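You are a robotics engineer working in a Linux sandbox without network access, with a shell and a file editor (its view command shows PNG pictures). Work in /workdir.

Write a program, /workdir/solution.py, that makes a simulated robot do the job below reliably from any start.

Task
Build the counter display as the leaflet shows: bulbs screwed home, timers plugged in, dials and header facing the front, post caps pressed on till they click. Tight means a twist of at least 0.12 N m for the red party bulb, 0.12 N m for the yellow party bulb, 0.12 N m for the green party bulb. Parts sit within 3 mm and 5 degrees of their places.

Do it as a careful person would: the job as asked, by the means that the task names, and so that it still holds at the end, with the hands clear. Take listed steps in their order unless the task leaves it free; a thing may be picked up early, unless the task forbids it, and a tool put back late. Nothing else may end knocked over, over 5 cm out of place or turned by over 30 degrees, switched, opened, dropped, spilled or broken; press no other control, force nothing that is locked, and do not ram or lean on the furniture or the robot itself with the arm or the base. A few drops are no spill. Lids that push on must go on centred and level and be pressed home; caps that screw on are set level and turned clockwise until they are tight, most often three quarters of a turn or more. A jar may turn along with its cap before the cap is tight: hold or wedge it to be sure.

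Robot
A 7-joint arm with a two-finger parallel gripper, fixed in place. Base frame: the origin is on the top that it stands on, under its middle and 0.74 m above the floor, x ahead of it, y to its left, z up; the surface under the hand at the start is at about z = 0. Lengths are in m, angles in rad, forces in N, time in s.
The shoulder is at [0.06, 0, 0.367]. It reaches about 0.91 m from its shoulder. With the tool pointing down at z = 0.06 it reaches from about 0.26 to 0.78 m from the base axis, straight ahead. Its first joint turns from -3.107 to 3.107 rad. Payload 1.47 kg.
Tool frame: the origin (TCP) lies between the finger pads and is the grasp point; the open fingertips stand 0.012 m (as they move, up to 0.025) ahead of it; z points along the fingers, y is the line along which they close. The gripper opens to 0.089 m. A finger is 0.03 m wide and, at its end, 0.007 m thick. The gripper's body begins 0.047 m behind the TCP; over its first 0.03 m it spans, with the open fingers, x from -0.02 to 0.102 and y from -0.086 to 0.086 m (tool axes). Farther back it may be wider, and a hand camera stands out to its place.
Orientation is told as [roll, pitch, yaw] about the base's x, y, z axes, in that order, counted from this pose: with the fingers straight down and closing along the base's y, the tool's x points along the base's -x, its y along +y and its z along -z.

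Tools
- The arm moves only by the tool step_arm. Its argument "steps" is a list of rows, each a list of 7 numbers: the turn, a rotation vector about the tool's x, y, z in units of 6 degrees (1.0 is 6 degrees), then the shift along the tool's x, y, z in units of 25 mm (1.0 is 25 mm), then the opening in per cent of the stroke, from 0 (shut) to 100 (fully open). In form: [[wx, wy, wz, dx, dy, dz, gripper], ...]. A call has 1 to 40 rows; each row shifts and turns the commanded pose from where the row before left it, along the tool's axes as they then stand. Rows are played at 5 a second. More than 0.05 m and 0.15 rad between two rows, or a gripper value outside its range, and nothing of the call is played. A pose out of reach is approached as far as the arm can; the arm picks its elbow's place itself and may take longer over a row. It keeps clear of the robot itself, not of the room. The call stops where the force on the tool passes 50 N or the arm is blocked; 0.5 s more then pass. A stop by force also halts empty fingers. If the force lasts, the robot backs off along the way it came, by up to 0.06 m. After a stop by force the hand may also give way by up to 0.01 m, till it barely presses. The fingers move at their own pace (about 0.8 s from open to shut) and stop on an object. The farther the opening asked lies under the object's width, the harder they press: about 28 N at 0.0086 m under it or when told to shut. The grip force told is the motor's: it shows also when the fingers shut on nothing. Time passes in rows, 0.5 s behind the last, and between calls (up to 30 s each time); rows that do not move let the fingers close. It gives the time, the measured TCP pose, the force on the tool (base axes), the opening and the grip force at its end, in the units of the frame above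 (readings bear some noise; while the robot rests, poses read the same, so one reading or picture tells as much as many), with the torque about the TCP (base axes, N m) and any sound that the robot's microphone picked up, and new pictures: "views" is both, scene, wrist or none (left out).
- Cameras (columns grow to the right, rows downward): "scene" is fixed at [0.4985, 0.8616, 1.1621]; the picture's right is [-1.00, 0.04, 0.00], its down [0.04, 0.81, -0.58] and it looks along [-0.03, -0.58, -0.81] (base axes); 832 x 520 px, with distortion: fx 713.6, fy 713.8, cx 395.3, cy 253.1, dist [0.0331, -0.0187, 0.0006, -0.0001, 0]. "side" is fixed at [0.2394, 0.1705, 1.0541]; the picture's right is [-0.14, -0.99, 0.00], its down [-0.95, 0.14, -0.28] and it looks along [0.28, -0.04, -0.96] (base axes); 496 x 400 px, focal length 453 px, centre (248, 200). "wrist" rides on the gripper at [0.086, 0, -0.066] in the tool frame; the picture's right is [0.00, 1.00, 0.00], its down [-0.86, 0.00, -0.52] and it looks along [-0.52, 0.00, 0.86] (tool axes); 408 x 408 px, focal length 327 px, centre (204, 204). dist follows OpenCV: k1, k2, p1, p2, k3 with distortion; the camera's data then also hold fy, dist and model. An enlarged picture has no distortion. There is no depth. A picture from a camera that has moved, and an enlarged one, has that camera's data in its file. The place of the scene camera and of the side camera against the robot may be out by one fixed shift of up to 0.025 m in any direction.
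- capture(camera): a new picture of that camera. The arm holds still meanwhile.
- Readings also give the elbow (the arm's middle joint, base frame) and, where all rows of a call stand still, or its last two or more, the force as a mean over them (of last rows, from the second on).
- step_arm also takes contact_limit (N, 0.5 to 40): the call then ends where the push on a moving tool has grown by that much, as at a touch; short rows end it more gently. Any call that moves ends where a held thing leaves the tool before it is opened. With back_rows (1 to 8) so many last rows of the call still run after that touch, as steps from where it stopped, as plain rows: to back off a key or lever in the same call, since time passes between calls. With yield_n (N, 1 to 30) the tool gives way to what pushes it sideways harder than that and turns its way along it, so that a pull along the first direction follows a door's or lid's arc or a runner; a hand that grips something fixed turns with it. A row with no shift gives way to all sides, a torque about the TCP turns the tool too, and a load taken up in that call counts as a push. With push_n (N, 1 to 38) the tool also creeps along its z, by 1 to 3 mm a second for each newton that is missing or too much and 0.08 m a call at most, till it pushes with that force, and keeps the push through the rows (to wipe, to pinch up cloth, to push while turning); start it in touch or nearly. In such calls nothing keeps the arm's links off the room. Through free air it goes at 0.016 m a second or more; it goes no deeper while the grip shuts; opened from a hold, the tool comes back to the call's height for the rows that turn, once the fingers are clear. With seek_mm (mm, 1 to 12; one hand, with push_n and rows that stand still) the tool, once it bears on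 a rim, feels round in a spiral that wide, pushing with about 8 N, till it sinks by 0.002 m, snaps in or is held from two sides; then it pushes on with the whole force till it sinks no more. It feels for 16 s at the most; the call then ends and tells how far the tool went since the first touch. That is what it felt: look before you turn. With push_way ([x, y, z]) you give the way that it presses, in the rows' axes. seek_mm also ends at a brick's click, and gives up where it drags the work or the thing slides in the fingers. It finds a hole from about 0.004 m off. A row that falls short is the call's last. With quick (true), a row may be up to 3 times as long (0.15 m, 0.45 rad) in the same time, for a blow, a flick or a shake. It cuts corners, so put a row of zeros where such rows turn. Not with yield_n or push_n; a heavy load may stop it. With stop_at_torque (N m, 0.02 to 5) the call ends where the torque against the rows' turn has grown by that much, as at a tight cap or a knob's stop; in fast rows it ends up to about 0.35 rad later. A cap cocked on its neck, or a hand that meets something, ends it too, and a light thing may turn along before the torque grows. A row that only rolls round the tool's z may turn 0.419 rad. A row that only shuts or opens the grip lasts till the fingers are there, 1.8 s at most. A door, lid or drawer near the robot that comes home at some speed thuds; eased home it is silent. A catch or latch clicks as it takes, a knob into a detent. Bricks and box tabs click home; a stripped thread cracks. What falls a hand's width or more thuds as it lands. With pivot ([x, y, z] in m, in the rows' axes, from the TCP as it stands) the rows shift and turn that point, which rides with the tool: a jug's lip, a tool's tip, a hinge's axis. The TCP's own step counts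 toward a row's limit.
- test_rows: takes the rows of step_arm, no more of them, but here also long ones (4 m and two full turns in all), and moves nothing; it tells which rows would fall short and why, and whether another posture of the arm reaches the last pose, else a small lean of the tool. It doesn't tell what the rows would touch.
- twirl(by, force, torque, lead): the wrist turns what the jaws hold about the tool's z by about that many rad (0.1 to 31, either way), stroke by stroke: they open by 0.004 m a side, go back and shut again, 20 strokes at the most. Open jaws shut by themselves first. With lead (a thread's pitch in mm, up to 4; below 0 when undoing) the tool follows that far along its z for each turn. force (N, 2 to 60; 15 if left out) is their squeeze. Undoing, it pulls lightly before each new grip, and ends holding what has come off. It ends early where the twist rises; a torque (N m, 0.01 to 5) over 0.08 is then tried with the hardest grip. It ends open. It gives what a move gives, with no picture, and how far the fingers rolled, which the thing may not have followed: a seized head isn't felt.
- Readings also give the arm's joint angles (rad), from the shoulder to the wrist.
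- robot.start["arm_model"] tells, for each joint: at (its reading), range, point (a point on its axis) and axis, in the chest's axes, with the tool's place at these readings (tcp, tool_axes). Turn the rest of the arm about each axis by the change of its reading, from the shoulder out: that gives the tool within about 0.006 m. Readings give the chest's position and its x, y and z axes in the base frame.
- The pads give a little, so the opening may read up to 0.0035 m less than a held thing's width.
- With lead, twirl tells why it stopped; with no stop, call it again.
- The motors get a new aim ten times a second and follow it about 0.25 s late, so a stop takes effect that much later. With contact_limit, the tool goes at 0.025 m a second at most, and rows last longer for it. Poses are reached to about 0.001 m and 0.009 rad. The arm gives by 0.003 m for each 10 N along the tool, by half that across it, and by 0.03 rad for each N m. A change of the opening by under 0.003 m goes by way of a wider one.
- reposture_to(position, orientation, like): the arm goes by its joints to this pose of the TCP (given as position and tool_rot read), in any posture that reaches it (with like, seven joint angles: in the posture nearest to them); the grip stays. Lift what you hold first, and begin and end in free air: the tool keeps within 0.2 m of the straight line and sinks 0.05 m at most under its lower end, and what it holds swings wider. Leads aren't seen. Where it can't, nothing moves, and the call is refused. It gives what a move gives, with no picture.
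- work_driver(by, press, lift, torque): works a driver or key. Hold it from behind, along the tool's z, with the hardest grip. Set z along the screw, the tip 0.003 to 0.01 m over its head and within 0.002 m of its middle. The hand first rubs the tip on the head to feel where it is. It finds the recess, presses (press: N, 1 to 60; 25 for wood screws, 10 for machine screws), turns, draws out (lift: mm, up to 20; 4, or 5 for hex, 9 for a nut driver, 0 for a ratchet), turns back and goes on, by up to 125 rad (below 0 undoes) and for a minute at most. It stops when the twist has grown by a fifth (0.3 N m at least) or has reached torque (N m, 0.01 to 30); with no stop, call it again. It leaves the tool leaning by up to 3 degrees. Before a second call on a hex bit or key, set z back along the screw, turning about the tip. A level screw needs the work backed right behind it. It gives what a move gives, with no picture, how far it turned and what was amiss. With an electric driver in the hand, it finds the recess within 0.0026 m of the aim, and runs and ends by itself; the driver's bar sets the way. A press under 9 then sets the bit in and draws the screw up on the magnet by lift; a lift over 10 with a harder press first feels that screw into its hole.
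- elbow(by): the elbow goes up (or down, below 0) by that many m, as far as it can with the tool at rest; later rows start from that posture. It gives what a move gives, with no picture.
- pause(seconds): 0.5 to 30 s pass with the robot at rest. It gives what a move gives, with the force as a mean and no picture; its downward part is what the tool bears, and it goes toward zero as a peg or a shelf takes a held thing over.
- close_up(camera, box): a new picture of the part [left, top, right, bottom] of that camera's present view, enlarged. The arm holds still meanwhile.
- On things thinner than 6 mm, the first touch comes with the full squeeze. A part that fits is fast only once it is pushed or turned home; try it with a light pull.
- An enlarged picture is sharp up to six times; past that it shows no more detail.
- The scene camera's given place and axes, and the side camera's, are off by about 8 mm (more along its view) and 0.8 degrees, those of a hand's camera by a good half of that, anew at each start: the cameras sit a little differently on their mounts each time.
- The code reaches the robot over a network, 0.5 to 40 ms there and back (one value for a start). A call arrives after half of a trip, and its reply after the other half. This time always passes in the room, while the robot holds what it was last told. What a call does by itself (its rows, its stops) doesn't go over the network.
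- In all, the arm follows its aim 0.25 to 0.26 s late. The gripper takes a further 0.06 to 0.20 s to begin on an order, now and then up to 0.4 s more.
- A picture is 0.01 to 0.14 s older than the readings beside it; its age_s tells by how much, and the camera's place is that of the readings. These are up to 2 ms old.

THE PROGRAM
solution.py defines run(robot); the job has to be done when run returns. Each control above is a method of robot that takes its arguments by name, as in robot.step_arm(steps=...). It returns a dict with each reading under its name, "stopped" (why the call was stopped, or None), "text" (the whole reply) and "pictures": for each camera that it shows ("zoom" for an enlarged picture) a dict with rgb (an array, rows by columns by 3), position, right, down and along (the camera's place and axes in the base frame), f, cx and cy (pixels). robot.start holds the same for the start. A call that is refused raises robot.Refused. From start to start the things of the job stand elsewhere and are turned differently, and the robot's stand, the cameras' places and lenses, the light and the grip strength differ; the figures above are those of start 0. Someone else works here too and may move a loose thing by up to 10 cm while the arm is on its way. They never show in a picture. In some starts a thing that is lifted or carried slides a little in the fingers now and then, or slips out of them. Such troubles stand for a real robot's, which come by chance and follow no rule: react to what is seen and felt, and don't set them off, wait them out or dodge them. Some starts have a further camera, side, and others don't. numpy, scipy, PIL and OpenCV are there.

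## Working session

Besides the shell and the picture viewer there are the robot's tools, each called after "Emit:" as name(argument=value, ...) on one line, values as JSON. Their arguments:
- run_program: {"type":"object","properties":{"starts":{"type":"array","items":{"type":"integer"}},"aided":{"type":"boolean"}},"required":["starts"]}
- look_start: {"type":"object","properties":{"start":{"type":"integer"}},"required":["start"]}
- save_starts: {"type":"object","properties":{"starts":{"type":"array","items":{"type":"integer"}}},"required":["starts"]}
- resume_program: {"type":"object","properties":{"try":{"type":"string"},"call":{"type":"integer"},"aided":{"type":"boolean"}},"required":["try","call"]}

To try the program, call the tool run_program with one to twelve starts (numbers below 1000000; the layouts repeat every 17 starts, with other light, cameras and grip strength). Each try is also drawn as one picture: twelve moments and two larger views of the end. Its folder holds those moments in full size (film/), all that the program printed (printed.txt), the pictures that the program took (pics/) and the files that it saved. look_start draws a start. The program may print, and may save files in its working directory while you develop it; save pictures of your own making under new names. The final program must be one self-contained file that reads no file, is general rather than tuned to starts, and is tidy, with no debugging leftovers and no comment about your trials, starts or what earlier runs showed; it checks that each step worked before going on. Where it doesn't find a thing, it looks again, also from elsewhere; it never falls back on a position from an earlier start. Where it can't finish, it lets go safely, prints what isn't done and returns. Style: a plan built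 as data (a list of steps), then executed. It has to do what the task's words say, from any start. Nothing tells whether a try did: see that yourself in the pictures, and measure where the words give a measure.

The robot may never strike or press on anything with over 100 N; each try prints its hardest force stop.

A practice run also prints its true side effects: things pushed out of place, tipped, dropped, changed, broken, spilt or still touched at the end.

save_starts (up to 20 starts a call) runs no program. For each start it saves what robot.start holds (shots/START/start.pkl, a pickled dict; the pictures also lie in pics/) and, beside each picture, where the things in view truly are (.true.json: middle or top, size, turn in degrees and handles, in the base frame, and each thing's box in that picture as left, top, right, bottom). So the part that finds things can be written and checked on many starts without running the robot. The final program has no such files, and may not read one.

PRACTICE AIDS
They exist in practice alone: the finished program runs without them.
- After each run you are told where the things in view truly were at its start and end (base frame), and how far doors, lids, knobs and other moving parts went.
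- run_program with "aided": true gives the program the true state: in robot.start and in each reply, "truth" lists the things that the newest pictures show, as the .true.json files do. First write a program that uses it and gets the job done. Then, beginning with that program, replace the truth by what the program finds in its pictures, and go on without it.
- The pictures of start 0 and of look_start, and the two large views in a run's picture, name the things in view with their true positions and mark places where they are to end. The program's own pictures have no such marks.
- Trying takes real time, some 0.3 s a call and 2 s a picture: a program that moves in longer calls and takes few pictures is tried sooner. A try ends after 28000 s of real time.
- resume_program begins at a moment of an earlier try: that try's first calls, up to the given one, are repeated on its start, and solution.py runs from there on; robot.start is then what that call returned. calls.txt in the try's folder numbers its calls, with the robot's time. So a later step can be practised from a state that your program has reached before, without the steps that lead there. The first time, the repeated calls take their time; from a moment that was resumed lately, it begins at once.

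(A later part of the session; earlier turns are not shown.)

```bash
cd /workdir; cat dev/src/80_build.py dev/src/90_main.py
```

```text
# ---------------------------------------------------------------- handling the parts

@dataclass
class Step:
    """Which kind of part goes where, and the methods that start it in its seat and bring it home.

    `mouth` is its pose in the kit frame as it enters its seat.
    """
    title: str
    kind: Kind
    mouth: np.ndarray
    start: str
    finish: str
    part: Part = None
    state: str = 'open'

    def goal(self, kit):
        return raised(kit @ self.mouth, -self.kind.sunk)


class Builder:
    HOVER, LIFT = 0.06, 0.04

    def __init__(self, robot):
        self.arm = Arm(robot)
        self.cell = Cell(self.arm)
        self.eyes = Eyes(self.cell)
        self.grip = self.taken_from = None
        self.misses = []

    def perform(self, step):
        """Carries out a step, trying again when something goes wrong; True once it is seen to be done."""
        lost = None
        for _ in range(7):
            try:
                if lost:
                    self.eyes.retrace(lost, (self.taken_from, raised(self.cell.kit @ step.mouth, -step.kind.fall)))
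                    lost = None
                if step.state == 'open':
                    if not self.cell.held:
                        self.fetch(step)
                    getattr(self, step.start)(step)
                if step.state == 'started':
                    getattr(self, step.finish)(step)
                self.confirm(step)
                return True
            except Trouble as trouble:
                print(f'{step.title}: {trouble}')
                if isinstance(trouble, Lost):
                    lost = self.release()
                    lost.seen = False
        return False

    def confirm(self, step):
        """Looks whether the part is home.  If not, it is due for another push, or for a new start."""
        part, goal = step.part, step.goal(self.cell.kit)
        part.fitted = self.eyes.inspect(part, goal)
        if part.fitted:
            step.state = 'done'
            return
        if not part.seen:
            self.eyes.refind_plinth()
            self.eyes.search(part)
        goal = step.kind.nearest(step.goal(self.cell.kit), part.pose)
        x, y, z = apply(inv(goal), part.pose[:3, 3])
        in_seat = part.seen and np.hypot(x, y) < 0.004 and z < step.kind.sunk and apart(goal, part.pose)[1] < 20 * DEG
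        step.state = 'started' if in_seat and (step.state != 'pressed' or step.kind.clicks) else 'open'
        raise Trouble('it does not sit in its place')

    def look_over(self, plan):
        """Checks the whole display once more; gives the steps that have come undone."""
        cell, undone = self.cell, []
        cell.open_to(STROKE)
        views = [self.eyes.look_at(apply(cell.kit, (0, 0, 0.1)), 0.4, azimuth(cell.kit[:, 0]) + side, 35 * DEG, margin=0.04)
                 for side in (-30 * DEG, -150 * DEG)]
        for step in plan:
            if not self.eyes.shows_home(step.part, step.goal(cell.kit), views):
                try:
                    self.confirm(step)
                except Trouble:
                    undone.append(step)
        return undone

    def stand_back(self):
        """Lays down what is still in the hand, and takes the hand away from the display."""
        if self.cell.held:
            self.set_down(self.taken_from)
        if self.cell.kit is not None:
            self.eyes.look_at(apply(self.cell.kit, 0.1 * Z), 0.4, margin=0.06)

    # ------------------------------------------------------------ picking up

    def rate_grips(self, part, grips, places, taking=False):
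        """What each grip costs on each short way of the part (n, m, 4, 4), at whose first pose the hand comes or goes."""
        costs = np.zeros((len(grips), len(places)))
        openings = np.array([(grip.opening if taking else grip.width + 0.009, grip.width) for grip in grips])
        tools = np.array([grip.on(places) if taking else places @ grip.tool for grip in grips])
        for opening, width in np.unique(openings, axis=0):
            rows = (openings == (opening, width)).all(1)
            paths = tools[rows].reshape(-1, *places.shape[1:])
            paths = np.concatenate([paths[:, :1] @ pose(-self.HOVER * Z), paths], axis=1)
            balls = np.vstack([hand_balls(opening), finger_balls(width)[:8]])
            costs[rows] = self.cell.rate(paths, balls, self.cell.blocks(part)).reshape(-1, len(places))
        for miss in self.misses:
            costs += norm(tools[:, :, 0, :3] - miss[:3], axis=2) @ (0.1, 0, 0.1, 1) < 0.02
        leans = tilt_of(tools[:, :, 0] @ DOWN)
        return costs + 0.5 * leans + leans ** 2

    def seatings(self, step, part, grips):
        """The ways to seat a part (its pose at the mouth, its leading corner, its way out of the seat), and their costs."""
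        kind, ways, extras = step.kind, [], []
        for (turn, extra), corner in itertools.product([(turn, 0) for turn in kind.alike] + kind.makeshifts, kind.corners):
            mouth = self.cell.kit @ step.mouth @ turn
            extras.append(extra)
            ways.append((mouth, corner, [raised(mouth, -kind.depth), mouth @ kind.entering(corner, 0, -0.005),
                                         mouth @ kind.entering(corner, 0, kind.outlook)]))
        return ways, self.rate_grips(part, grips, np.array([way[2] for way in ways])) + extras

    def lifts(self, poses):
        return np.stack([poses, raised(poses, self.LIFT)], axis=1)

    def takings(self, part):
        """The ways to take a part up: the cost, its pose, and the grip."""
        poses = part.pose @ np.array(part.kind.alike)
        costs = self.rate_grips(part, part.kind.grips, self.lifts(poses), True)
        return [(row.min() + grip.cost, poses[row.argmin()], grip)
                for row, grip in zip(costs, part.kind.grips) if np.isfinite(row.min())]

    def direct_moves(self, step, part, takings):
        """Moves that lead straight to the seat: the cost, the part, its pose, the grip, and its pose at the end."""
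        ways, costs = self.seatings(step, part, [grip for *_, grip in takings])
        return [(cost + row.min(), part, T, grip, ways[row.argmin()][2][0]) for (cost, T, grip), row in zip(takings, costs)]

    def stopovers(self, step, part, takings):
        """Moves that lay the part down in the open, where it can be taken up for its seat, or else nearer to upright."""
        kind, moves = step.kind, []
        spots = np.array([pose(spot) @ turn for spot in self.cell.free_spots(part) for turn in turns(12)])
        seatings = self.seatings(step, part, kind.grips)[1].min(1) + [grip.cost for grip in kind.grips]
        for stage, rest in kind.rests:
            def handiest(offers, count):
                offers = [(cost + lean, T, grip, rest @ turn) for cost, T, grip in offers for turn in kind.alike
                          if (lean := tilt_of(rest @ turn @ grip.tool @ DOWN)) < 62 * DEG and np.isfinite(cost)]
                return sorted(offers, key=lambda offer: offer[0])[:count * (stage in kind.steady)]

            layings, onward = handiest(takings, 5), np.full(len(spots), 20.0 + 6 * stage)
            for cost, _, grip, lying in handiest(zip(seatings, seatings, kind.grips), 12 * bool(layings)):
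                onward = np.minimum(onward, cost + self.rate_grips(part, [grip], self.lifts(spots @ lying), True)[0])
            for cost, T, grip, lying in layings:
                row = self.rate_grips(part, [grip], self.lifts(spots @ lying))[0] + onward
                moves.append((cost + row.min(), part, T, grip, spots[row.argmin()] @ lying))
        return moves

    def choose(self, step):
        """The part to take next, the grip, and where to lay it down first if it cannot be seated like that."""
        parts = [step.part] if step.part else [part for part in self.cell.parts if part.kind is step.kind and not part.fitted]
        for part in parts:
            if not part.seen:
                self.eyes.search(part)
        if not any(part.seen for part in parts):
            raise Trouble('it is nowhere to be seen')
        takings = {part: self.takings(part) for part in parts if part.seen}
        for plan_moves in [self.direct_moves] + [self.stopovers] * bool(step.kind.steady):
            moves = [move for part, ways in takings.items() if ways for move in plan_moves(step, part, ways)]
            for cost, part, T, grip, end in sorted(moves, key=lambda move: move[0])[:8]:
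                if np.isfinite(cost) and self.arm.can_reach(grip.on(T)) and self.arm.can_reach(end @ grip.tool):
                    part.pose = T
                    return part, grip, end if plan_moves == self.stopovers else None
        self.eyes.review(parts[0].place)
        raise Trouble('there is no way to take hold of it')

    def fetch(self, step):
        """Picks a part up in a grip that will do for its seat."""
        cell, eyes = self.cell, self.eyes
        if isinstance(step.kind, Card):
            eyes.face(next(part for part in cell.parts if part.kind is step.kind))
        for _ in range(8):
            part, grip, stopover = self.choose(step)
            planned = part.pose
            cell.open_to(grip.opening)
            cell.travel(grip.on(planned) @ pose(-self.HOVER * Z))
            view = eyes.view()
            if not eyes.track(part, view):
                eyes.search(part, view)
            elif is_near(grip.on(planned), grip.on(part.pose), 0.006, 0.12):
                step.part = part
                self.take(part, grip)
                if stopover is None:
                    return
                self.set_down(stopover)
        raise Trouble('it does not keep still')

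    def take(self, part, grip):
        arm, target = self.arm, grip.on(part.pose)
        complaint = 'the hand met something on its way to the part'
        if arm.move(target @ pose(-0.05 * Z), target, pace=0.005, contact_limit=4):
            if carried(target[None], finger_balls(grip.width))[0, :, 2].min() < self.cell.level(part.place) + 0.006:
                arm.move(raised(target, -0.007), pace=0.001, contact_limit=2)
                arm.glide(raised(arm.tool, tip_reach(grip.width) - tip_reach(grip.opening) + 0.0003))
                target[2, 3] = arm.tool[2, 3]
            hold = pose(apply(inv(arm.tool), target[:3, 3]) * (1, 0, 1)) @ inv(grip.tool)
            arm.set_opening(0.0)
            complaint = 'the fingers did not close on the part'
            if 0.55 * grip.width < arm.gap < grip.width + 0.003:
                self.grip, self.taken_from, arm.width = grip, part.pose, grip.width
                self.cell.carry(part, hold)
                if arm.move(raised(arm.tool, self.LIFT), pace=0.005, contact_limit=20):
                    return
                complaint = 'the part is stuck'
                self.release()
            arm.set_opening(grip.opening)
        self.misses.append(target)
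        arm.glide(target @ pose(-self.HOVER * Z), pace=0.01)
        self.eyes.review(part.place)
        raise Trouble(complaint)

    # ------------------------------------------------------------ putting down

    def put(self, *poses, **options):
        """Moves the held part through poses; True if nothing stopped it."""
        return self.arm.move(*(T @ inv(self.cell.hold) for T in poses), **options)

    def sunk(self, mouth):
        return mouth[2, 3] - (self.arm.tool @ self.cell.hold)[2, 3]

    def release(self):
        """Notes that the hand is empty, and gives the part that it held."""
        part, self.arm.width = self.cell.held, 0.0
        part.pose = self.arm.tool @ self.cell.hold
        self.cell.carry(None, None)
        return part

    def let_go(self):
        self.release()
        self.arm.set_opening(self.grip.width + 0.009)
        self.withdraw()

    def withdraw(self):
        arm = self.arm
        goal = arm.tool @ pose(-0.055 * Z)
        arm.glide(goal, pace=0.015)
        if apart(arm.tool, goal)[0] > 0.004:
            arm.glide(goal, pace=0.015)

    def feel(self):
        """Lets the held part, which bears on the rim of a hole, feel round for the way in."""
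        arm = self.arm
        arm.play(arm.still(2), push_n=6, seek_mm=4, push_way=(-arm.tool[2, :3]).tolist())

    def set_down(self, T):
        """Lowers the held part to a pose till it touches, and lets go."""
        self.cell.travel(raised(T, self.LIFT) @ inv(self.cell.hold))
        if self.put(raised(T, 0.01), pace=0.005, contact_limit=4):
            self.put(raised(T, -0.01), pace=0.002, contact_limit=3)
        if self.sunk(T) < -0.004 and tilt_of(T) < 0.3:
            self.feel()
        self.let_go()

    # ------------------------------------------------------------ starting a part in its seat

    def line_up(self, step):
        """Brings the held part over its seat and looks at both; gives its pose at the mouth and the leading corner."""
        cell, eyes = self.cell, self.eyes
        for _ in range(4):
            hold, kit = cell.hold, cell.kit
            ways, costs = self.seatings(step, cell.held, [Grip(inv(hold), self.grip.width, 0, 0)])
            if not np.isfinite(costs.min()):
                break
            mouth, corner, way = ways[costs.argmin()]
            cell.travel(way[-1] @ inv(hold))
            view = eyes.view()
            if self.grip.width > 0.01:
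                eyes.check_hold(view, self.grip.rolls)
            if not eyes.check_plinth(view):
                eyes.refind_plinth()
            elif is_near(hold, cell.hold, 0.008, 0.06):
                return cell.kit @ inv(kit) @ mouth, corner
        self.set_down(self.taken_from)
        raise Trouble('it lies badly in the hand')

    def push_in(self, step, mouth):
        """Pushes the part down as far as it goes with the force that suits it."""
        arm, kind = self.arm, step.kind
        if kind.depth - self.sunk(mouth) > 0.015:
            arm.move(raised(arm.tool, self.sunk(mouth) - kind.depth + 0.005), pace=0.005, contact_limit=kind.push)
        for _ in range(3):
            arm.move(raised(arm.tool, self.sunk(mouth) - kind.depth - 0.012), pace=0.002, contact_limit=kind.push)
            if self.sunk(mouth) > kind.depth - (0.008 if kind.clicks else 0.002):
                break

    def lower_in(self, step):
        """Lowers the held part into the mouth of its seat, feeling for it if need be, and pushes it in."""
        arm, kind = self.arm, step.kind
        arm.clicked = False
        for _ in range(3):
            mouth, _ = self.line_up(step)
            self.put(raised(mouth, 0.007), pace=0.008)
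            self.put(raised(mouth, -kind.probe), pace=0.0015, contact_limit=kind.touch)
            if self.sunk(mouth) < 0.6 * kind.probe:
                self.feel()
            if self.sunk(mouth) > 0.6 * kind.probe:
                self.push_in(step, mouth)
                step.state = 'home' if (arm.clicked if kind.clicks else kind.depth == kind.sunk) else 'started'
                return self.let_go()
            arm.glide(raised(arm.tool, max(self.sunk(mouth), 0) + 0.02), pace=0.008)
        self.set_down(self.taken_from)
        raise Trouble('it does not find its seat')

    def slide_in(self, step):
        """Hooks one lower corner of a card into its groove, brings it up to the groove's end, levels it and lowers it."""
        arm, kind = self.arm, step.kind
        if self.grip.width > 0.01:
            return self.lower_in(step)
        mouth, corner = self.line_up(step)

        def hang(inset, height, slope=1.0, **options):
            return self.put(pose(aside * mouth[:3, 1]) @ mouth @ kind.entering(corner, inset, height, slope), **options)

        def corner_place():
            x, _, z = apply(inv(mouth) @ arm.tool @ self.cell.hold, corner * kind.HALF * X)
            return kind.HALF - corner * x, z

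        height = -kind.HOOK
        for aside in (0, 0.001, -0.001, 0):
            hang(0.004, 0.008, pace=0.008)
            if hang(0.004, height, pace=0.0015, contact_limit=3.5):
                break
        else:
            height = corner_place()[1] + 0.004
            hang(0.004, height)
        stops = [np.inf]
        while len(stops) < 5 and not hang(-0.007, height, pace=0.0007, contact_limit=1 + len(stops) / 2):
            stops.append(corner_place()[0])
            if abs(stops[-1]) < 0.0012 or abs(stops[-1] - stops[-2]) < 0.0007:
                hang(stops[-1] + 0.0007, height, 0, turn=kind.SLOPE / 10, contact_limit=4)
                hang(stops[-1] + 0.0007, max(-0.02, 0.003 - kind.depth), 0, pace=0.002, contact_limit=4)
                if self.sunk(mouth) > 0.003:
                    self.push_in(step, mouth)
                break
        if self.sunk(mouth) > 0.65 * kind.depth:
            step.state = 'home'
            return self.let_go()
        arm.glide(raised(arm.tool, max(self.sunk(mouth), 0) + 0.03), pace=0.008)
        self.set_down(self.taken_from)
        raise Trouble('it does not find its groove')

    # ------------------------------------------------------------ bringing a part home

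    def press_home(self, step):
        """Presses on the middle of the part's top with the tips of the shut fingers."""
        arm, cell, kind = self.arm, self.cell, step.kind
        cell.open_to(0.0)
        top = apply(step.goal(np.eye(4)), kind.top)
        leans = [spin(axis, lean) for axis in (X, Y) for lean in both_ways(0, 12, 24, 36)]
        tools = np.array([cell.kit @ hand_pose(top, side) @ lean @ pose(-tip_reach(0) * Z)
                          for side in (0, np.pi) for lean in leans])
        costs = cell.rate(np.stack([raised(tools, 0.04), tools], axis=1), hand_balls(0), cell.blocks(step.part), -0.002)
        tool = tools[np.argmin(costs + 3 * tilt_of(tools @ DOWN))]
        above = raised(tool, 0.025 + step.part.pose[2, 3] - step.goal(cell.kit)[2, 3])
        cell.travel(above)
        arm.move(raised(tool, -0.01), pace=0.003, contact_limit=4)
        arm.move(raised(tool, -0.02), pace=0.001, contact_limit=kind.press - 6)
        step.state, step.part.pose = 'pressed', step.goal(cell.kit)
        arm.glide(raised(above, 0.02), pace=0.015)
        cell.open_to(0.06)

    def screw_home(self, step):
        """Turns a bulb clockwise, stroke by stroke, till it is tight; the camera keeps away from the robot."""
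        arm, cell, kind = self.arm, self.cell, step.kind
        swing, wide, firm, twist = 1.5, 2 * kind.RADIUS + 0.012, 2 * kind.RADIUS - 0.0045, 0.2
        globe = apply(raised(step.goal(cell.kit), 0.006), kind.anchor)
        tool = hand_pose(globe, azimuth(globe - arm.chain.shoulder) + swing)
        cell.open_to(wide)
        cell.travel(raised(tool, self.HOVER))
        arm.picture()
        if not arm.move(tool, pace=0.005, contact_limit=4):
            self.withdraw()
            return
        for _ in range(12):
            arm.opening = firm
            nudge_in = [[0, 0, 0, 0, 0, 0.0007 / 0.025, arm.per_cent()]]
            tight = not arm.play(arm.still() + nudge_in + arm.roll(2 * swing, 0.2), stop_at_torque=twist)
            tight = tight and not arm.play(arm.roll(0.5, 0.04), stop_at_torque=twist)
            arm.set_opening(wide)
            if tight:
                step.state, step.part.pose = 'home', step.goal(cell.kit)
                return self.withdraw()
            back = wrap(azimuth(tool[:, 0]) - azimuth(arm.tool[:, 0]) - swing) + swing
            arm.play(arm.roll(-back, 0.4))
            arm.glide(tool)
        self.withdraw()
        raise Trouble('it does not get tight')


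# ---------------------------------------------------------------- the job

BULBS = {'red': Bulb(RED), 'yellow': Bulb(YELLOW), 'green': Bulb(GREEN)}
TICKETS = {'red': Ticket(RED), 'yellow': Ticket(YELLOW), 'green': Ticket(GREEN)}
TIMER, POST, HEADER, CAP = Timer(), Post(), Header(BLUE), Cap(ORANGE)
SIDES = ('left', 'right')
POST_TOP = PLINTH_TOP + Post.LENGTH

# The places that the kit board has for its parts; they only tell where to look first.
HOMES = ([(BULBS[colour], pose((0.245, y, BOARD_TOP))) for colour, y in zip(BULBS, (0.16, -0.02, 0.07))]
         + [(TIMER, pose((0.36, y, BOARD_TOP + 0.003))) for y in (0.015, 0.145)]
         + [(TICKETS[colour], pose((-0.245, y, BOARD_TOP))) for colour, y in zip(TICKETS, (0.115, 0.185, 0.045))]
         + [(POST, pose((-0.325, y, BOARD_TOP))) for y in (0.03, 0.13)]
         + [(HEADER, pose((-0.395, 0.09, BOARD_TOP), np.pi / 2 * Z))]
         + [(CAP, pose((x, -0.045, BOARD_TOP))) for x in (-0.31, -0.24)])


def make_plan():
    """The leaflet's steps in their order."""
    return ([Step(f'screw in the {colour} bulb', BULBS[colour], pose(top), 'lower_in', 'screw_home')
             for colour, top in zip(BULBS, LAMPS)]
            + [Step(f'plug in the {side} timer', TIMER, pose(top), 'lower_in', 'press_home')
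               for side, top in zip(SIDES, OUTLETS)]
            + [Step(f'slot in the {colour} ticket', TICKETS[colour], pose(top), 'slide_in', 'press_home')
               for colour, top in zip(TICKETS, SLOTS)]
            + [Step(f'stand up the {side} post', POST, pose(top) @ turn, 'lower_in', 'press_home')
               for side, top, turn in zip(SIDES, SLEEVES, turns(2))]
            + [Step('slide in the header', HEADER, pose((0, SLEEVES[0][1], POST_TOP)), 'slide_in', 'press_home')]
            + [Step(f'press on the {side} cap', CAP, pose((*top[:2], POST_TOP)), 'lower_in', 'press_home')
               for side, top in zip(SIDES, SLEEVES)])


def build(builder, plan):
    builder.eyes.survey(HOMES)
    if all(builder.perform(step) for step in plan):
        for step in builder.look_over(plan):
            builder.perform(step)


def run(robot):
    plan, builder = make_plan(), Builder(robot)
    for stage in (lambda: build(builder, plan), builder.stand_back):
        try:
            stage()
        except (Trouble, robot.Refused) as trouble:
            print(f'Stopped: {trouble}')
    left = [step.title for step in plan if step.state != 'done']
    print('Not done: ' + '; '.join(left) if left else 'The display is built.')
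```

```bash
cd /workdir; cat dev/aid.py; echo ------; cat dev/t_study.py; echo ------; cat dev/ed.py; echo -----; cat dev/exp_drop.py; echo ----; cat dev/util.py; cat dev/dump.py; cat dev/brief.py; cat dev/build.sh
```

```text
import pickle,time,traceback
np.set_printoptions(suppress=True,precision=1,linewidth=170)
LAY=[(.4428,.0809,-135),(.4074,.0452,-135),(.256,.12,-90),(.256,.32,-90),(.256,-.18,-90),(.256,.02,-90)]
NAMES={**{k:c+' party bulb' for c,k in BULBS.items()},**{k:c+' price ticket' for c,k in TICKETS.items()},TIMER:'dial timer',POST:'grooved post',HEADER:'header board',CAP:'post cap'}
MID={Bulb:.0392,Timer:.028,Ticket:.018,Post:.0885,Header:.065,Cap:.009}
MAXCALLS,MAXREAL=650,2000
class Runaway(Exception): pass
def ticket_no(tag):
    import os
    for i in range(99):
        try: os.mkdir('/tmp/var_%s_%d'%(tag,i));return i
        except FileExistsError: pass
class Spy:
    """Logs what truly happens."""
    def __init__(self,robot):
        self._r=robot;self.start=robot.start;self.Refused=robot.Refused;self.n=0;self.things=[dict(t) for t in robot.start.get('truth',[])];self.rel=None;self.time=0;self.builder=None;self.t0=time.time();self.pics=0
    def __getattr__(self,name):
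        f=getattr(self._r,name)
        def call(**kw):
            if self.n>MAXCALLS or time.time()-self.t0>MAXREAL: raise Runaway()
            self.n+=1;self.pics+=name in('capture','close_up')
            try: r=f(**kw)
            except self.Refused as e: print('  ~refused',self.n,name,str(e)[:200]);raise
            self.watch(name,r);return r
        return call
    def kit(self,p): 
        K=self.builder.cell.board;return (1000*apply(inv(K),p)).round() if K is not None else p
    def watch(self,name,r):
        self.time=r.get('time',self.time)
        if r.get('heard'): print('  ~heard',self.n,name,r['heard'])
        if r.get('stopped') and 'as much as was asked' not in r['stopped'] and 'torque asked' not in r['stopped']: print('  ~stopped',self.n,name,r['stopped'][:150])
        if 'truth' not in r: return
        cell=self.builder.cell;arm=cell.arm
        tool=pose(r['position'], Rotation.from_euler('xyz', r['tool_rot']).as_rotvec()) @ DOWN if 'position' in r else arm.tool
        held=cell.held;used=set()
        if held is None: self.rel=None
        for t in r['truth']:
            same=[(norm(np.subtract(o['centre'],t['centre'])),i) for i,o in enumerate(self.things) if o['name']==t['name'] and i not in used]
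            rel=apply(inv(tool),t['centre'])
            inhand=held is not None and NAMES[held.kind]==t['name'] and norm(rel-apply(cell.hold,MID[type(held.kind)]*Z))<0.035
            if inhand and self.rel is not None: i=self.rel[0]
            else:
                same=[x for x in same if self.rel is None or x[1]!=self.rel[0]] or same
                if not same or (min(same)[0]>0.03 and len([o for o in self.things if o['name']==t['name']])<sum(NAMES[k]==t['name'] for k,_ in HOMES)): self.things.append(dict(t));used.add(len(self.things)-1);continue
                i=min(same)[1]
            used.add(i);o=self.things[i];d=norm(np.subtract(o['centre'],t['centre']))
            if inhand:
                if self.rel is None: self.rel=(i,rel)
                if norm(rel-self.rel[1])>0.0025: print('  ~slide',self.n,name,t['name'],(1000*(rel-self.rel[1])).round(1),'tilt',t['tilt']);self.rel=(i,rel)
            elif (d>0.0045 or abs(t['tilt']-o['tilt'])>3) and name!='twirl': print('  ~moved',self.n,name,'t=%.0f'%self.time,t['name'],self.kit(o['centre']),'->',self.kit(t['centre']),'yaw',o['yaw'],t['yaw'],'tilt',t['tilt'],'tcp',self.kit(tool[:3,3]))
            self.things[i]=dict(t)
    def off(self,part,goal):
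        c=apply(goal,MID[type(part.kind)]*Z);t=min([t for t in self.things if t['name']==NAMES[part.kind]],key=lambda t:norm(c-t['centre']));return 1000*self.builder.cell.kit[:3,:3].T@(t['centre']-c)
    def err(self,part):
        c=apply(part.pose,MID[type(part.kind)]*Z);ts=[t for t in self.things if t['name']==NAMES[part.kind]]
        if not ts: return ''
        t=min(ts,key=lambda t:norm(c-t['centre']));yaw=np.arctan2(part.pose[1,0],part.pose[0,0])
        per=2*np.pi/len(part.kind.alike);dy=(yaw-t['yaw']*DEG+per/2)%per-per/2
        return 'err %s yaw %s tilt %.1f/%d'%(1000*self.builder.cell.kit[:3,:3].T@(c-t['centre']),'-' if isinstance(part.kind,Bulb) else round(dy/DEG),tilt_of(part.pose)/DEG,t['tilt'])
def wrap_method(cls,name,after):
    f=getattr(cls,name)
    def g(self,*a,**k):
        r=f(self,*a,**k);after(self,r,*a);return r
    setattr(cls,name,g)
SPY=None;LAST={};DUMP=[]
_fit=fit
def fit(*a,**k):
    LAST['fit']=r=_fit(*a,**k);return r
_View=View.__init__
def _vi(self,picture,*a):
    _View(self,picture,*a);self.n=SPY.n if SPY else 0;self.picture=picture
View.__init__=_vi
def dump(tag,eyes,views,part):
    cell=eyes.cell;ix=lambda p:None if p is None else cell.parts.index(p)
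    pickle.dump(dict(tag=tag,views=[(v.picture,v.fingers) for v in views],mount=eyes.mount,balance=eyes.balance,kit=cell.kit,board=cell.board,poses=[p.pose for p in cell.parts],fitted=[p.fitted for p in cell.parts],seen=[p.seen for p in cell.parts],part=ix(part),held=ix(cell.held),hold=cell.hold,tool=cell.arm.tool,gap=cell.arm.gap,truth=[dict(t) for t in SPY.things]),open('d%04d_%s%s.pkl'%(views[0].n,tag,'' if part is None else ix(part)),'wb'))
_track=Eyes.track
def track(self,part,view):
    dump('spot',self,[view],part);r=_track(self,part,view);q=settle([view],part.kind,part.pose,0)[1]
    print(' spot',view.n,NAMES[part.kind],r,SPY.err(part),'sup %.2f n %d'%(q.support,q.count));return r
Eyes.track=track
_spot=Eyes.spot
def spot(self,part,view):
    t=time.process_time();r=_spot(self,part,view);print(' find',view.n,NAMES[part.kind],r,SPY.err(part),'cpu %.1f'%(time.process_time()-t));return r
Eyes.spot=spot
_study=Eyes.study
def study(self,part,guesses):
    n=SPY.n;r=_study(self,part,guesses);vs=[v for v in DUMP if v.n>n];dump('study',self,vs,part);q=settle(vs,part.kind,part.pose,0)[1]
    print(' study',SPY.n,NAMES[part.kind],r,SPY.err(part),'sup %.2f n %d'%(q.support,q.count));return r
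Eyes.study=study
_view=Eyes.view
def view_(self,box=None):
    v=_view(self,box);DUMP.append(v);del DUMP[:-4];return v
Eyes.view=view_
_ch=Eyes.check_hold
def ch(self,r,*a):
    h=self.cell.hold;_ch(self,r,*a);cell=self.cell;h2=cell.hold;cell.hold=h;dump('hold',self,[v for v in DUMP if v.n>=r.n],cell.held);cell.hold=h2
    cell.held.pose=self.arm.tool@cell.hold
    print(' hold',r.n,'foot shift',1000*(cell.hold-h)[:3,3],'turn',turn_of(cell.hold@inv(h))/DEG,SPY.err(cell.held),'sup %.2f n %d'%(LAST['fit'].support,LAST['fit'].count));return r
Eyes.check_hold=ch
_cp=Eyes.check_plinth
def cp(self,view):
    k=self.cell.kit;r=_cp(self,view);d=1000*(inv(k)@self.cell.kit)[:2,3]
    if norm(d)>0.5 or LAST['fit'].support<0.5: print('  plinth',d,'sup %.2f n %d'%(LAST['fit'].support,LAST['fit'].count))
    return r
Eyes.check_plinth=cp
wrap_method(Builder,'choose',lambda s,r,step:print(' choose',SPY.n,'lean %d seat %d roll %d w %d'%(round(tilt_of(r[1].on(r[0].pose)@DOWN)/DEG),round(tilt_of(r[1].tool@DOWN)/DEG),round(r[1].tip/DEG),1000*r[1].width),'' if r[2] is None else 'stopover %s tilt %d'%(SPY.kit(r[2][:3,3]),tilt_of(r[2])/DEG)))
wrap_method(Builder,'push_in',lambda s,r,step,mouth:print(' sunk',SPY.n,'%.1f of %.1f'%(1000*s.sunk(mouth),1000*step.kind.depth)))
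_play=Arm.play
def play(self,rows,**k):
    r=_play(self,rows,**k)
    if 'stop_at_torque' in k: print(' stroke' if r else ' tight',SPY.n,'twist %.2f'%self.twist,'F',self.force,'gap %.1f'%(1000*self.gap),'q7 %.2f'%self.q[6],'tcp',1000*apply(inv(SPY.builder.cell.kit),self.tool[:3,3]),[t['centre'][2] for t in SPY.things if 'bulb' in t['name'] and norm(t['centre']-self.tool[:3,3])<.04])
    return r
Arm.play=play
_mis=misplacement
_insp=Eyes.inspect
def insp(self,part,goal):
    n=SPY.n;r=_insp(self,part,goal);vs=[v for v in DUMP if v.n>n];dump('confirm',self,vs,part);print(' confirm',SPY.n,r,'views',len(vs),'%.2f'%LAST.pop('mis',9),SPY.err(part),'true off',SPY.off(part,goal),'sup %.2f n %d'%(LAST['fit'].support,LAST['fit'].count));return r
Eyes.inspect=insp
def misplacement(*a):
    LAST['mis']=r=_mis(*a);return r
_put=Builder.put
def put(self,*a,**k):
    r=_put(self,*a,**k)
    if not r: print('  touch',SPY.n,'foot',1000*apply(inv(self.cell.kit),(self.arm.tool@self.cell.hold)[:3,3]),'goal',1000*apply(inv(self.cell.kit),a[-1][:3,3]),'F',self.arm.force)
    return r
Builder.put=put
wrap_method(Eyes,'align',lambda s,r,views:len(views)==6 and print(' align',len(views),'sup %.2f n %d'%(r.support,r.count),'kit',1000*s.cell.kit[:2,3],'%.2f'%(np.arctan2(s.cell.kit[1,0],s.cell.kit[0,0])/DEG),'mount',1000*s.mount[:3,3],1000*turn_of(s.mount)))
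def setup(robot):
    global SPY
    SPY=Spy(robot);SPY.builder=b=Builder(SPY);return b
_perform=Builder.perform
def perform(self,step):
    if ONLY and not any(w in step.title for w in ONLY): return True
    print('==',step.title,'call',SPY.n,'t=%.0f'%SPY.time)
    r=_perform(self,step)
    if not r and self.cell.held: self.set_down(self.taken_from)
    return True
Builder.perform=perform
def run(robot):
    builder=setup(robot);plan=make_plan();bad=[]
    try:
        builder.eyes.survey(HOMES)
        for step in plan: builder.perform(step)
        if all(s.state=='done' for s in plan):
            print('== look over call',SPY.n)
            for step in builder.look_over(plan): builder.perform(step)
        builder.stand_back()
    except Exception as e: traceback.print_exc(file=__import__('sys').stdout,limit=-3);bad.append(repr(e))
    print(' '*2900+'NOT DONE',[s.title for s in plan if s.state!='done' and (not ONLY or any(w in s.title for w in ONLY))],bad,'calls',SPY.n,'real',round(time.time()-SPY.t0),'cpu',round(time.process_time()),'pics',SPY.pics)
ONLY=()
------
from dump import *
import os
ims=[]
for a in sys.argv[1:]:
    r,s,*ns=a.split(':');views=[]
    for n in ns:
        f=sorted(glob.glob('/workdir/runs/%03d_start%s/d%04d_study*.pkl'%(int(r),s,int(n))))[0];d,eyes,vs,part=load(f);views+=vs
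    views=views[:3];kind=part.kind;t,_=truth(d,part);centre=np.array(t['centre'])+(.01,-.01,0);part.seen=False;pix=[];vs=[]
    for v in views:
        p=next((p for p in peaks(v,kind,eyes.marks(v,part)) if norm(v.on_level(p,centre[2])-centre)<.04+kind.anchor[2]),None)
        if p is not None: vs.append(v);pix.append(p)
    if len(vs)<2: print(a,'no peaks');continue
    c=meeting(vs,pix,centre);out='%s %s n%d c %s'%(a,NAMES[kind][-6:],len(vs),(1000*(c-t['centre'])).round())
    for propped in (0,1):
        t0=time.time();found=make_out(vs,kind,c,propped)
        if found: out+=' | sup %.2f n %d err %.1f tilt %d/%d'%(found[1].support,found[1].count,1000*norm(apply(found[0],MID[type(kind)]*Z)-t['centre']),round(tilt_of(found[0])/DEG),t['tilt'])
        else: out+=' | none'
        out+=' %.0fs'%(time.time()-t0)
        if found and found[1].support>float(os.environ.get("S",.75)): break
    print(out,flush=True)
    for v in vs[:3]: ims.append(draw_match(v,kind,found[0]) if found else draw(v,[]))
tile(ims[:12],4)
------
def sub(f,a,b,n=1):
    f={'0':'00_head','1':'10_kin','2':'20_arm','3':'30_vision','4':'40_kit','5':'50_parts','6':'60_cell','7':'70_eyes','8':'80_build','9':'90_main'}.get(f,f)
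    f='/workdir/dev/aid.py' if f=='aid' else '/workdir/dev/src/%s.py'%f
    s=open(f).read(); assert a in s,(f,a); open(f,'w').write(s.replace(a,b,n))
def cut(f,a,b,new):
    """replace from a up to (not including) b"""
    f={'0':'00_head','1':'10_kin','2':'20_arm','3':'30_vision','4':'40_kit','5':'50_parts','6':'60_cell','7':'70_eyes','8':'80_build','9':'90_main'}.get(f,f)
    f='/workdir/dev/aid.py' if f=='aid' else '/workdir/dev/src/%s.py'%f
    s=open(f).read(); i=s.index(a); j=s.index(b,i) if b else len(s); open(f,'w').write(s[:i]+new+s[j:])
-----
VARIANTS=[('ticket',),('post','cap'),('timer','green bulb')]
RNG=np.random.default_rng();PENDING=[]
_swing=Cell.swing
def swing(self,q):
    arm=self.arm
    if self.held and PENDING:
        PENDING.pop();poses=self.chain.forward(sweep(arm.q,q))[0];n=int(len(poses)*RNG.uniform(.1,.8))+1
        arm.glide(*poses[:n+1][:0:-3][::-1]);print(' DROP',SPY.n,'at',SPY.kit((arm.tool@self.hold)[:3,3]))
        arm.opening=min(STROKE,arm.gap+.02);arm.play(arm.still(3));arm.opening=0;arm.play(arm.still());arm.play(arm.still(2));raise Lost('by hand')
    _swing(self,q)
Cell.swing=swing
_perf=Builder.perform
def perform(self,step):
    PENDING[:]=[1];return _perf(self,step)
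Builder.perform=perform
_run=run
def run(robot):
    global ONLY
    ONLY=VARIANTS[ticket_no(TAG)%len(VARIANTS)];print(ONLY);_run(robot)
TAG='d1'
----
import sys,pickle,time,json,glob; sys.path.insert(0,'/workdir')
from solution import *
from PIL import Image
np.set_printoptions(suppress=True,precision=2,linewidth=170)
def draw(view,items,k=1,gamma=.7):
    im=cv2.resize((255*(view.rgb.clip(0,255)/255)**gamma).astype('uint8'),None,fx=k,fy=k,interpolation=cv2.INTER_CUBIC)
    for outline,T in items:
        E=outline(apply(inv(T),view.pose[:3,3]));P=apply(T,E[:,:3])
        for (x,y),v in zip(view.project(P),view.sees(P)):
            if abs(x)<5000 and abs(y)<5000: cv2.circle(im,(int(((x+.5)*k-.5)*16),int(((y+.5)*k-.5)*16)),14,(255,0,255) if v else (0,200,255),-1,cv2.LINE_AA,4)
    return im
def tile(ims,cols,out='/tmp/m.png'):
    h=max(i.shape[0] for i in ims);w=max(i.shape[1] for i in ims);M=np.zeros((h*((len(ims)+cols-1)//cols),w*cols,3),'uint8')
    for n,i in enumerate(ims): M[n//cols*h:n//cols*h+i.shape[0],n%cols*w:n%cols*w+i.shape[1]]=i
    Image.fromarray(M).save(out)
LAYOUT={**{s:(.4428,.0809,-135) for s in(0,1,5,8,9,16)},**{s:(.4074,.0452,-135) for s in(6,10,11)},**{s:(.256,.12,-90) for s in(2,4)},**{s:(.256,.32,-90) for s in(3,12,13,15)},7:(.256,-.18,-90),14:(.256,.02,-90)}
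def true_kit(s):
    x,y,a=LAYOUT[s%17];return pose((x,y,0),a*DEG*Z)
def draw_match(view,kind,T,size=400):
    seen=inv(view.pose)@T;P,found,N,good=match_edges(view,kind.outline,seen,.0005);at=view.pixels(apply(seen,P));miss=((at-found)*N).sum(1)
    k=4;im=draw(view,[],k)
    for p,g,m in zip(at,good,miss): cv2.circle(im,tuple(np.rint((p+.5)*k-.5).astype(int).tolist()),3,(0,255,0) if g and abs(m)<1 else (255,0,0) if not g else (0,80,255),-1)
    c=(at.max(0)+at.min(0))/2;h=np.ptp(at,axis=0).max()*.55+8;x,y=np.clip((c-h)*k,0,None).astype(int)
    return cv2.resize(im[y:y+int(2*h*k),x:x+int(2*h*k)],(size,size),interpolation=cv2.INTER_AREA)
from util import *
class FakeArm: pass
def load(f):
    d=pickle.load(open(f,'rb'));cell=Cell.__new__(Cell);cell.kit,cell.board=d['kit'],d['board']
    cell.parts=[Part(k,T,se,fi) for (k,_),T,fi,se in zip(HOMES,d['poses'],d['fitted'],d.get('seen',[True]*13))]
    cell.held=None if d['held'] is None else cell.parts[d['held']];cell.hold=d['hold'];cell.arm=FakeArm();cell.arm.tool=d['tool'];cell.arm.gap=d['gap']
    eyes=Eyes(cell);eyes.mount,eyes.balance=d['mount'],d['balance'];part=None if d['part'] is None else cell.parts[d['part']];views=[]
    for pic,fingers in d['views']:
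        v=View(pic,eyes.mount,eyes.balance);v.fingers=fingers;views.append(eyes.focus(v,part))
    return d,eyes,views,part
NAMES={**{k:c+' party bulb' for c,k in BULBS.items()},**{k:c+' price ticket' for c,k in TICKETS.items()},TIMER:'dial timer',POST:'grooved post',HEADER:'header board',CAP:'post cap'}
MID={Bulb:.0392,Timer:.028,Ticket:.018,Post:.0885,Header:.065,Cap:.009}
def truth(d,part,T=None):
    T=part.pose if T is None else T;c=apply(T,MID[type(part.kind)]*Z)
    t=min([t for t in d['truth'] if t['name']==NAMES[part.kind]],key=lambda t:norm(c-t['centre']))
    return t,pose(t['centre'],t['yaw']*DEG*Z)@pose(-MID[type(part.kind)]*Z)
def err(d,part,T=None):
    T=part.pose if T is None else T;t,G=truth(d,part,T);c=apply(T,MID[type(part.kind)]*Z)
    return 'err(own) %s turn %s tilt/%d'%(1000*G[:3,:3].T@(c-t['centre']),turn_of(inv(G)@T)/DEG,t['tilt'])
"""compact view of a run's log: only what is out of the ordinary"""
import sys,re,glob
import numpy as np
def vec(l,key):
    m=re.search(key+r' \[([^\]]*)\]',l);return np.array(m.group(1).split(),float) if m else np.zeros(3)
for r in sys.argv[1:]:
  for d in sorted(glob.glob('/workdir/runs/%03d_start%s'%(int(r.split(':')[0]),(r+':*').split(':')[1]))):
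    print('#####',d);head=None;began=False;pend=[];streak=0
    for l in open(d+'/printed.txt'):
        l=re.sub(r' +',' ',l.rstrip());s=l.strip()
        if not s: continue
        if s.startswith('=='): head=s;began=True;continue
        w=s.split()[0];show=True
        if w=='spot': show=(' False ' in s and began) or (' True ' in s and np.abs(vec(s,'err')).max()>(2 if began else 8))
        elif w=='hold': show=np.abs(vec(s,'err')).max()>1.5 or np.abs(vec(s,'shift')).max()>2.5 or np.abs(vec(s,'turn')).max()>3
        elif w=='confirm': show=' False ' in s or 'views 1' not in s or float(s.split()[5])>0.7 or np.abs(vec(s,'true off')).max()>1.5
        elif w=='choose': show='stopover' in s
        elif w=='stroke': show=np.abs(vec(s,'F')).max()>6
        elif w=='tight': show=False
        elif w in('find','study'): show=' False ' in s or np.abs(vec(s,'err')).max()>(7 if w=='find' else 2)
        elif w=='sunk': a=s.split();show=abs(float(a[2])-float(a[4]))>(5 if a[4]=='19.0' else 2)
        elif w=='plinth': show=np.abs(vec(s,'plinth')).max()>1.3
        elif w=='~heard': show='snap' not in s
        elif w=='align': show=float(s.split()[3])<0.85
        elif w=='touch': show=not(head and ('ticket' in head or 'header' in head) and abs((vec(s,'foot')-vec(s,'goal'))[2])<0.9 and 2.5<abs((vec(s,'foot')-vec(s,'goal'))[0])<10)
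        if 'torque grew' in s: show=False
        if w in('spot','find','study') and ' False ' in s:
            streak+=1;show=show and streak<6 and w!='find' and not(w=='spot' and streak>1)
        elif 'nowhere' not in s:
            if streak>5: print('   (%d failed looks)'%streak)
            streak=0
        if w=='~heard' and 'thud' in s: show=False
        l=l.replace('; the commanded pose is now the measured one','').replace(' step_arm','').replace(' price','').replace(' party','')
        if show:
            if head: print(head);head=None
            print(l[:175])
#!/bin/bash
# build.sh [experiment.py]: concatenates the sources (and an experiment that overrides run) into solution.py
cd /workdir; cat dev/src/*.py $@ > solution.py; python3 -m pyflakes solution.py 2>/dev/null; python3 -c "import ast;ast.parse(open('solution.py').read())"
```

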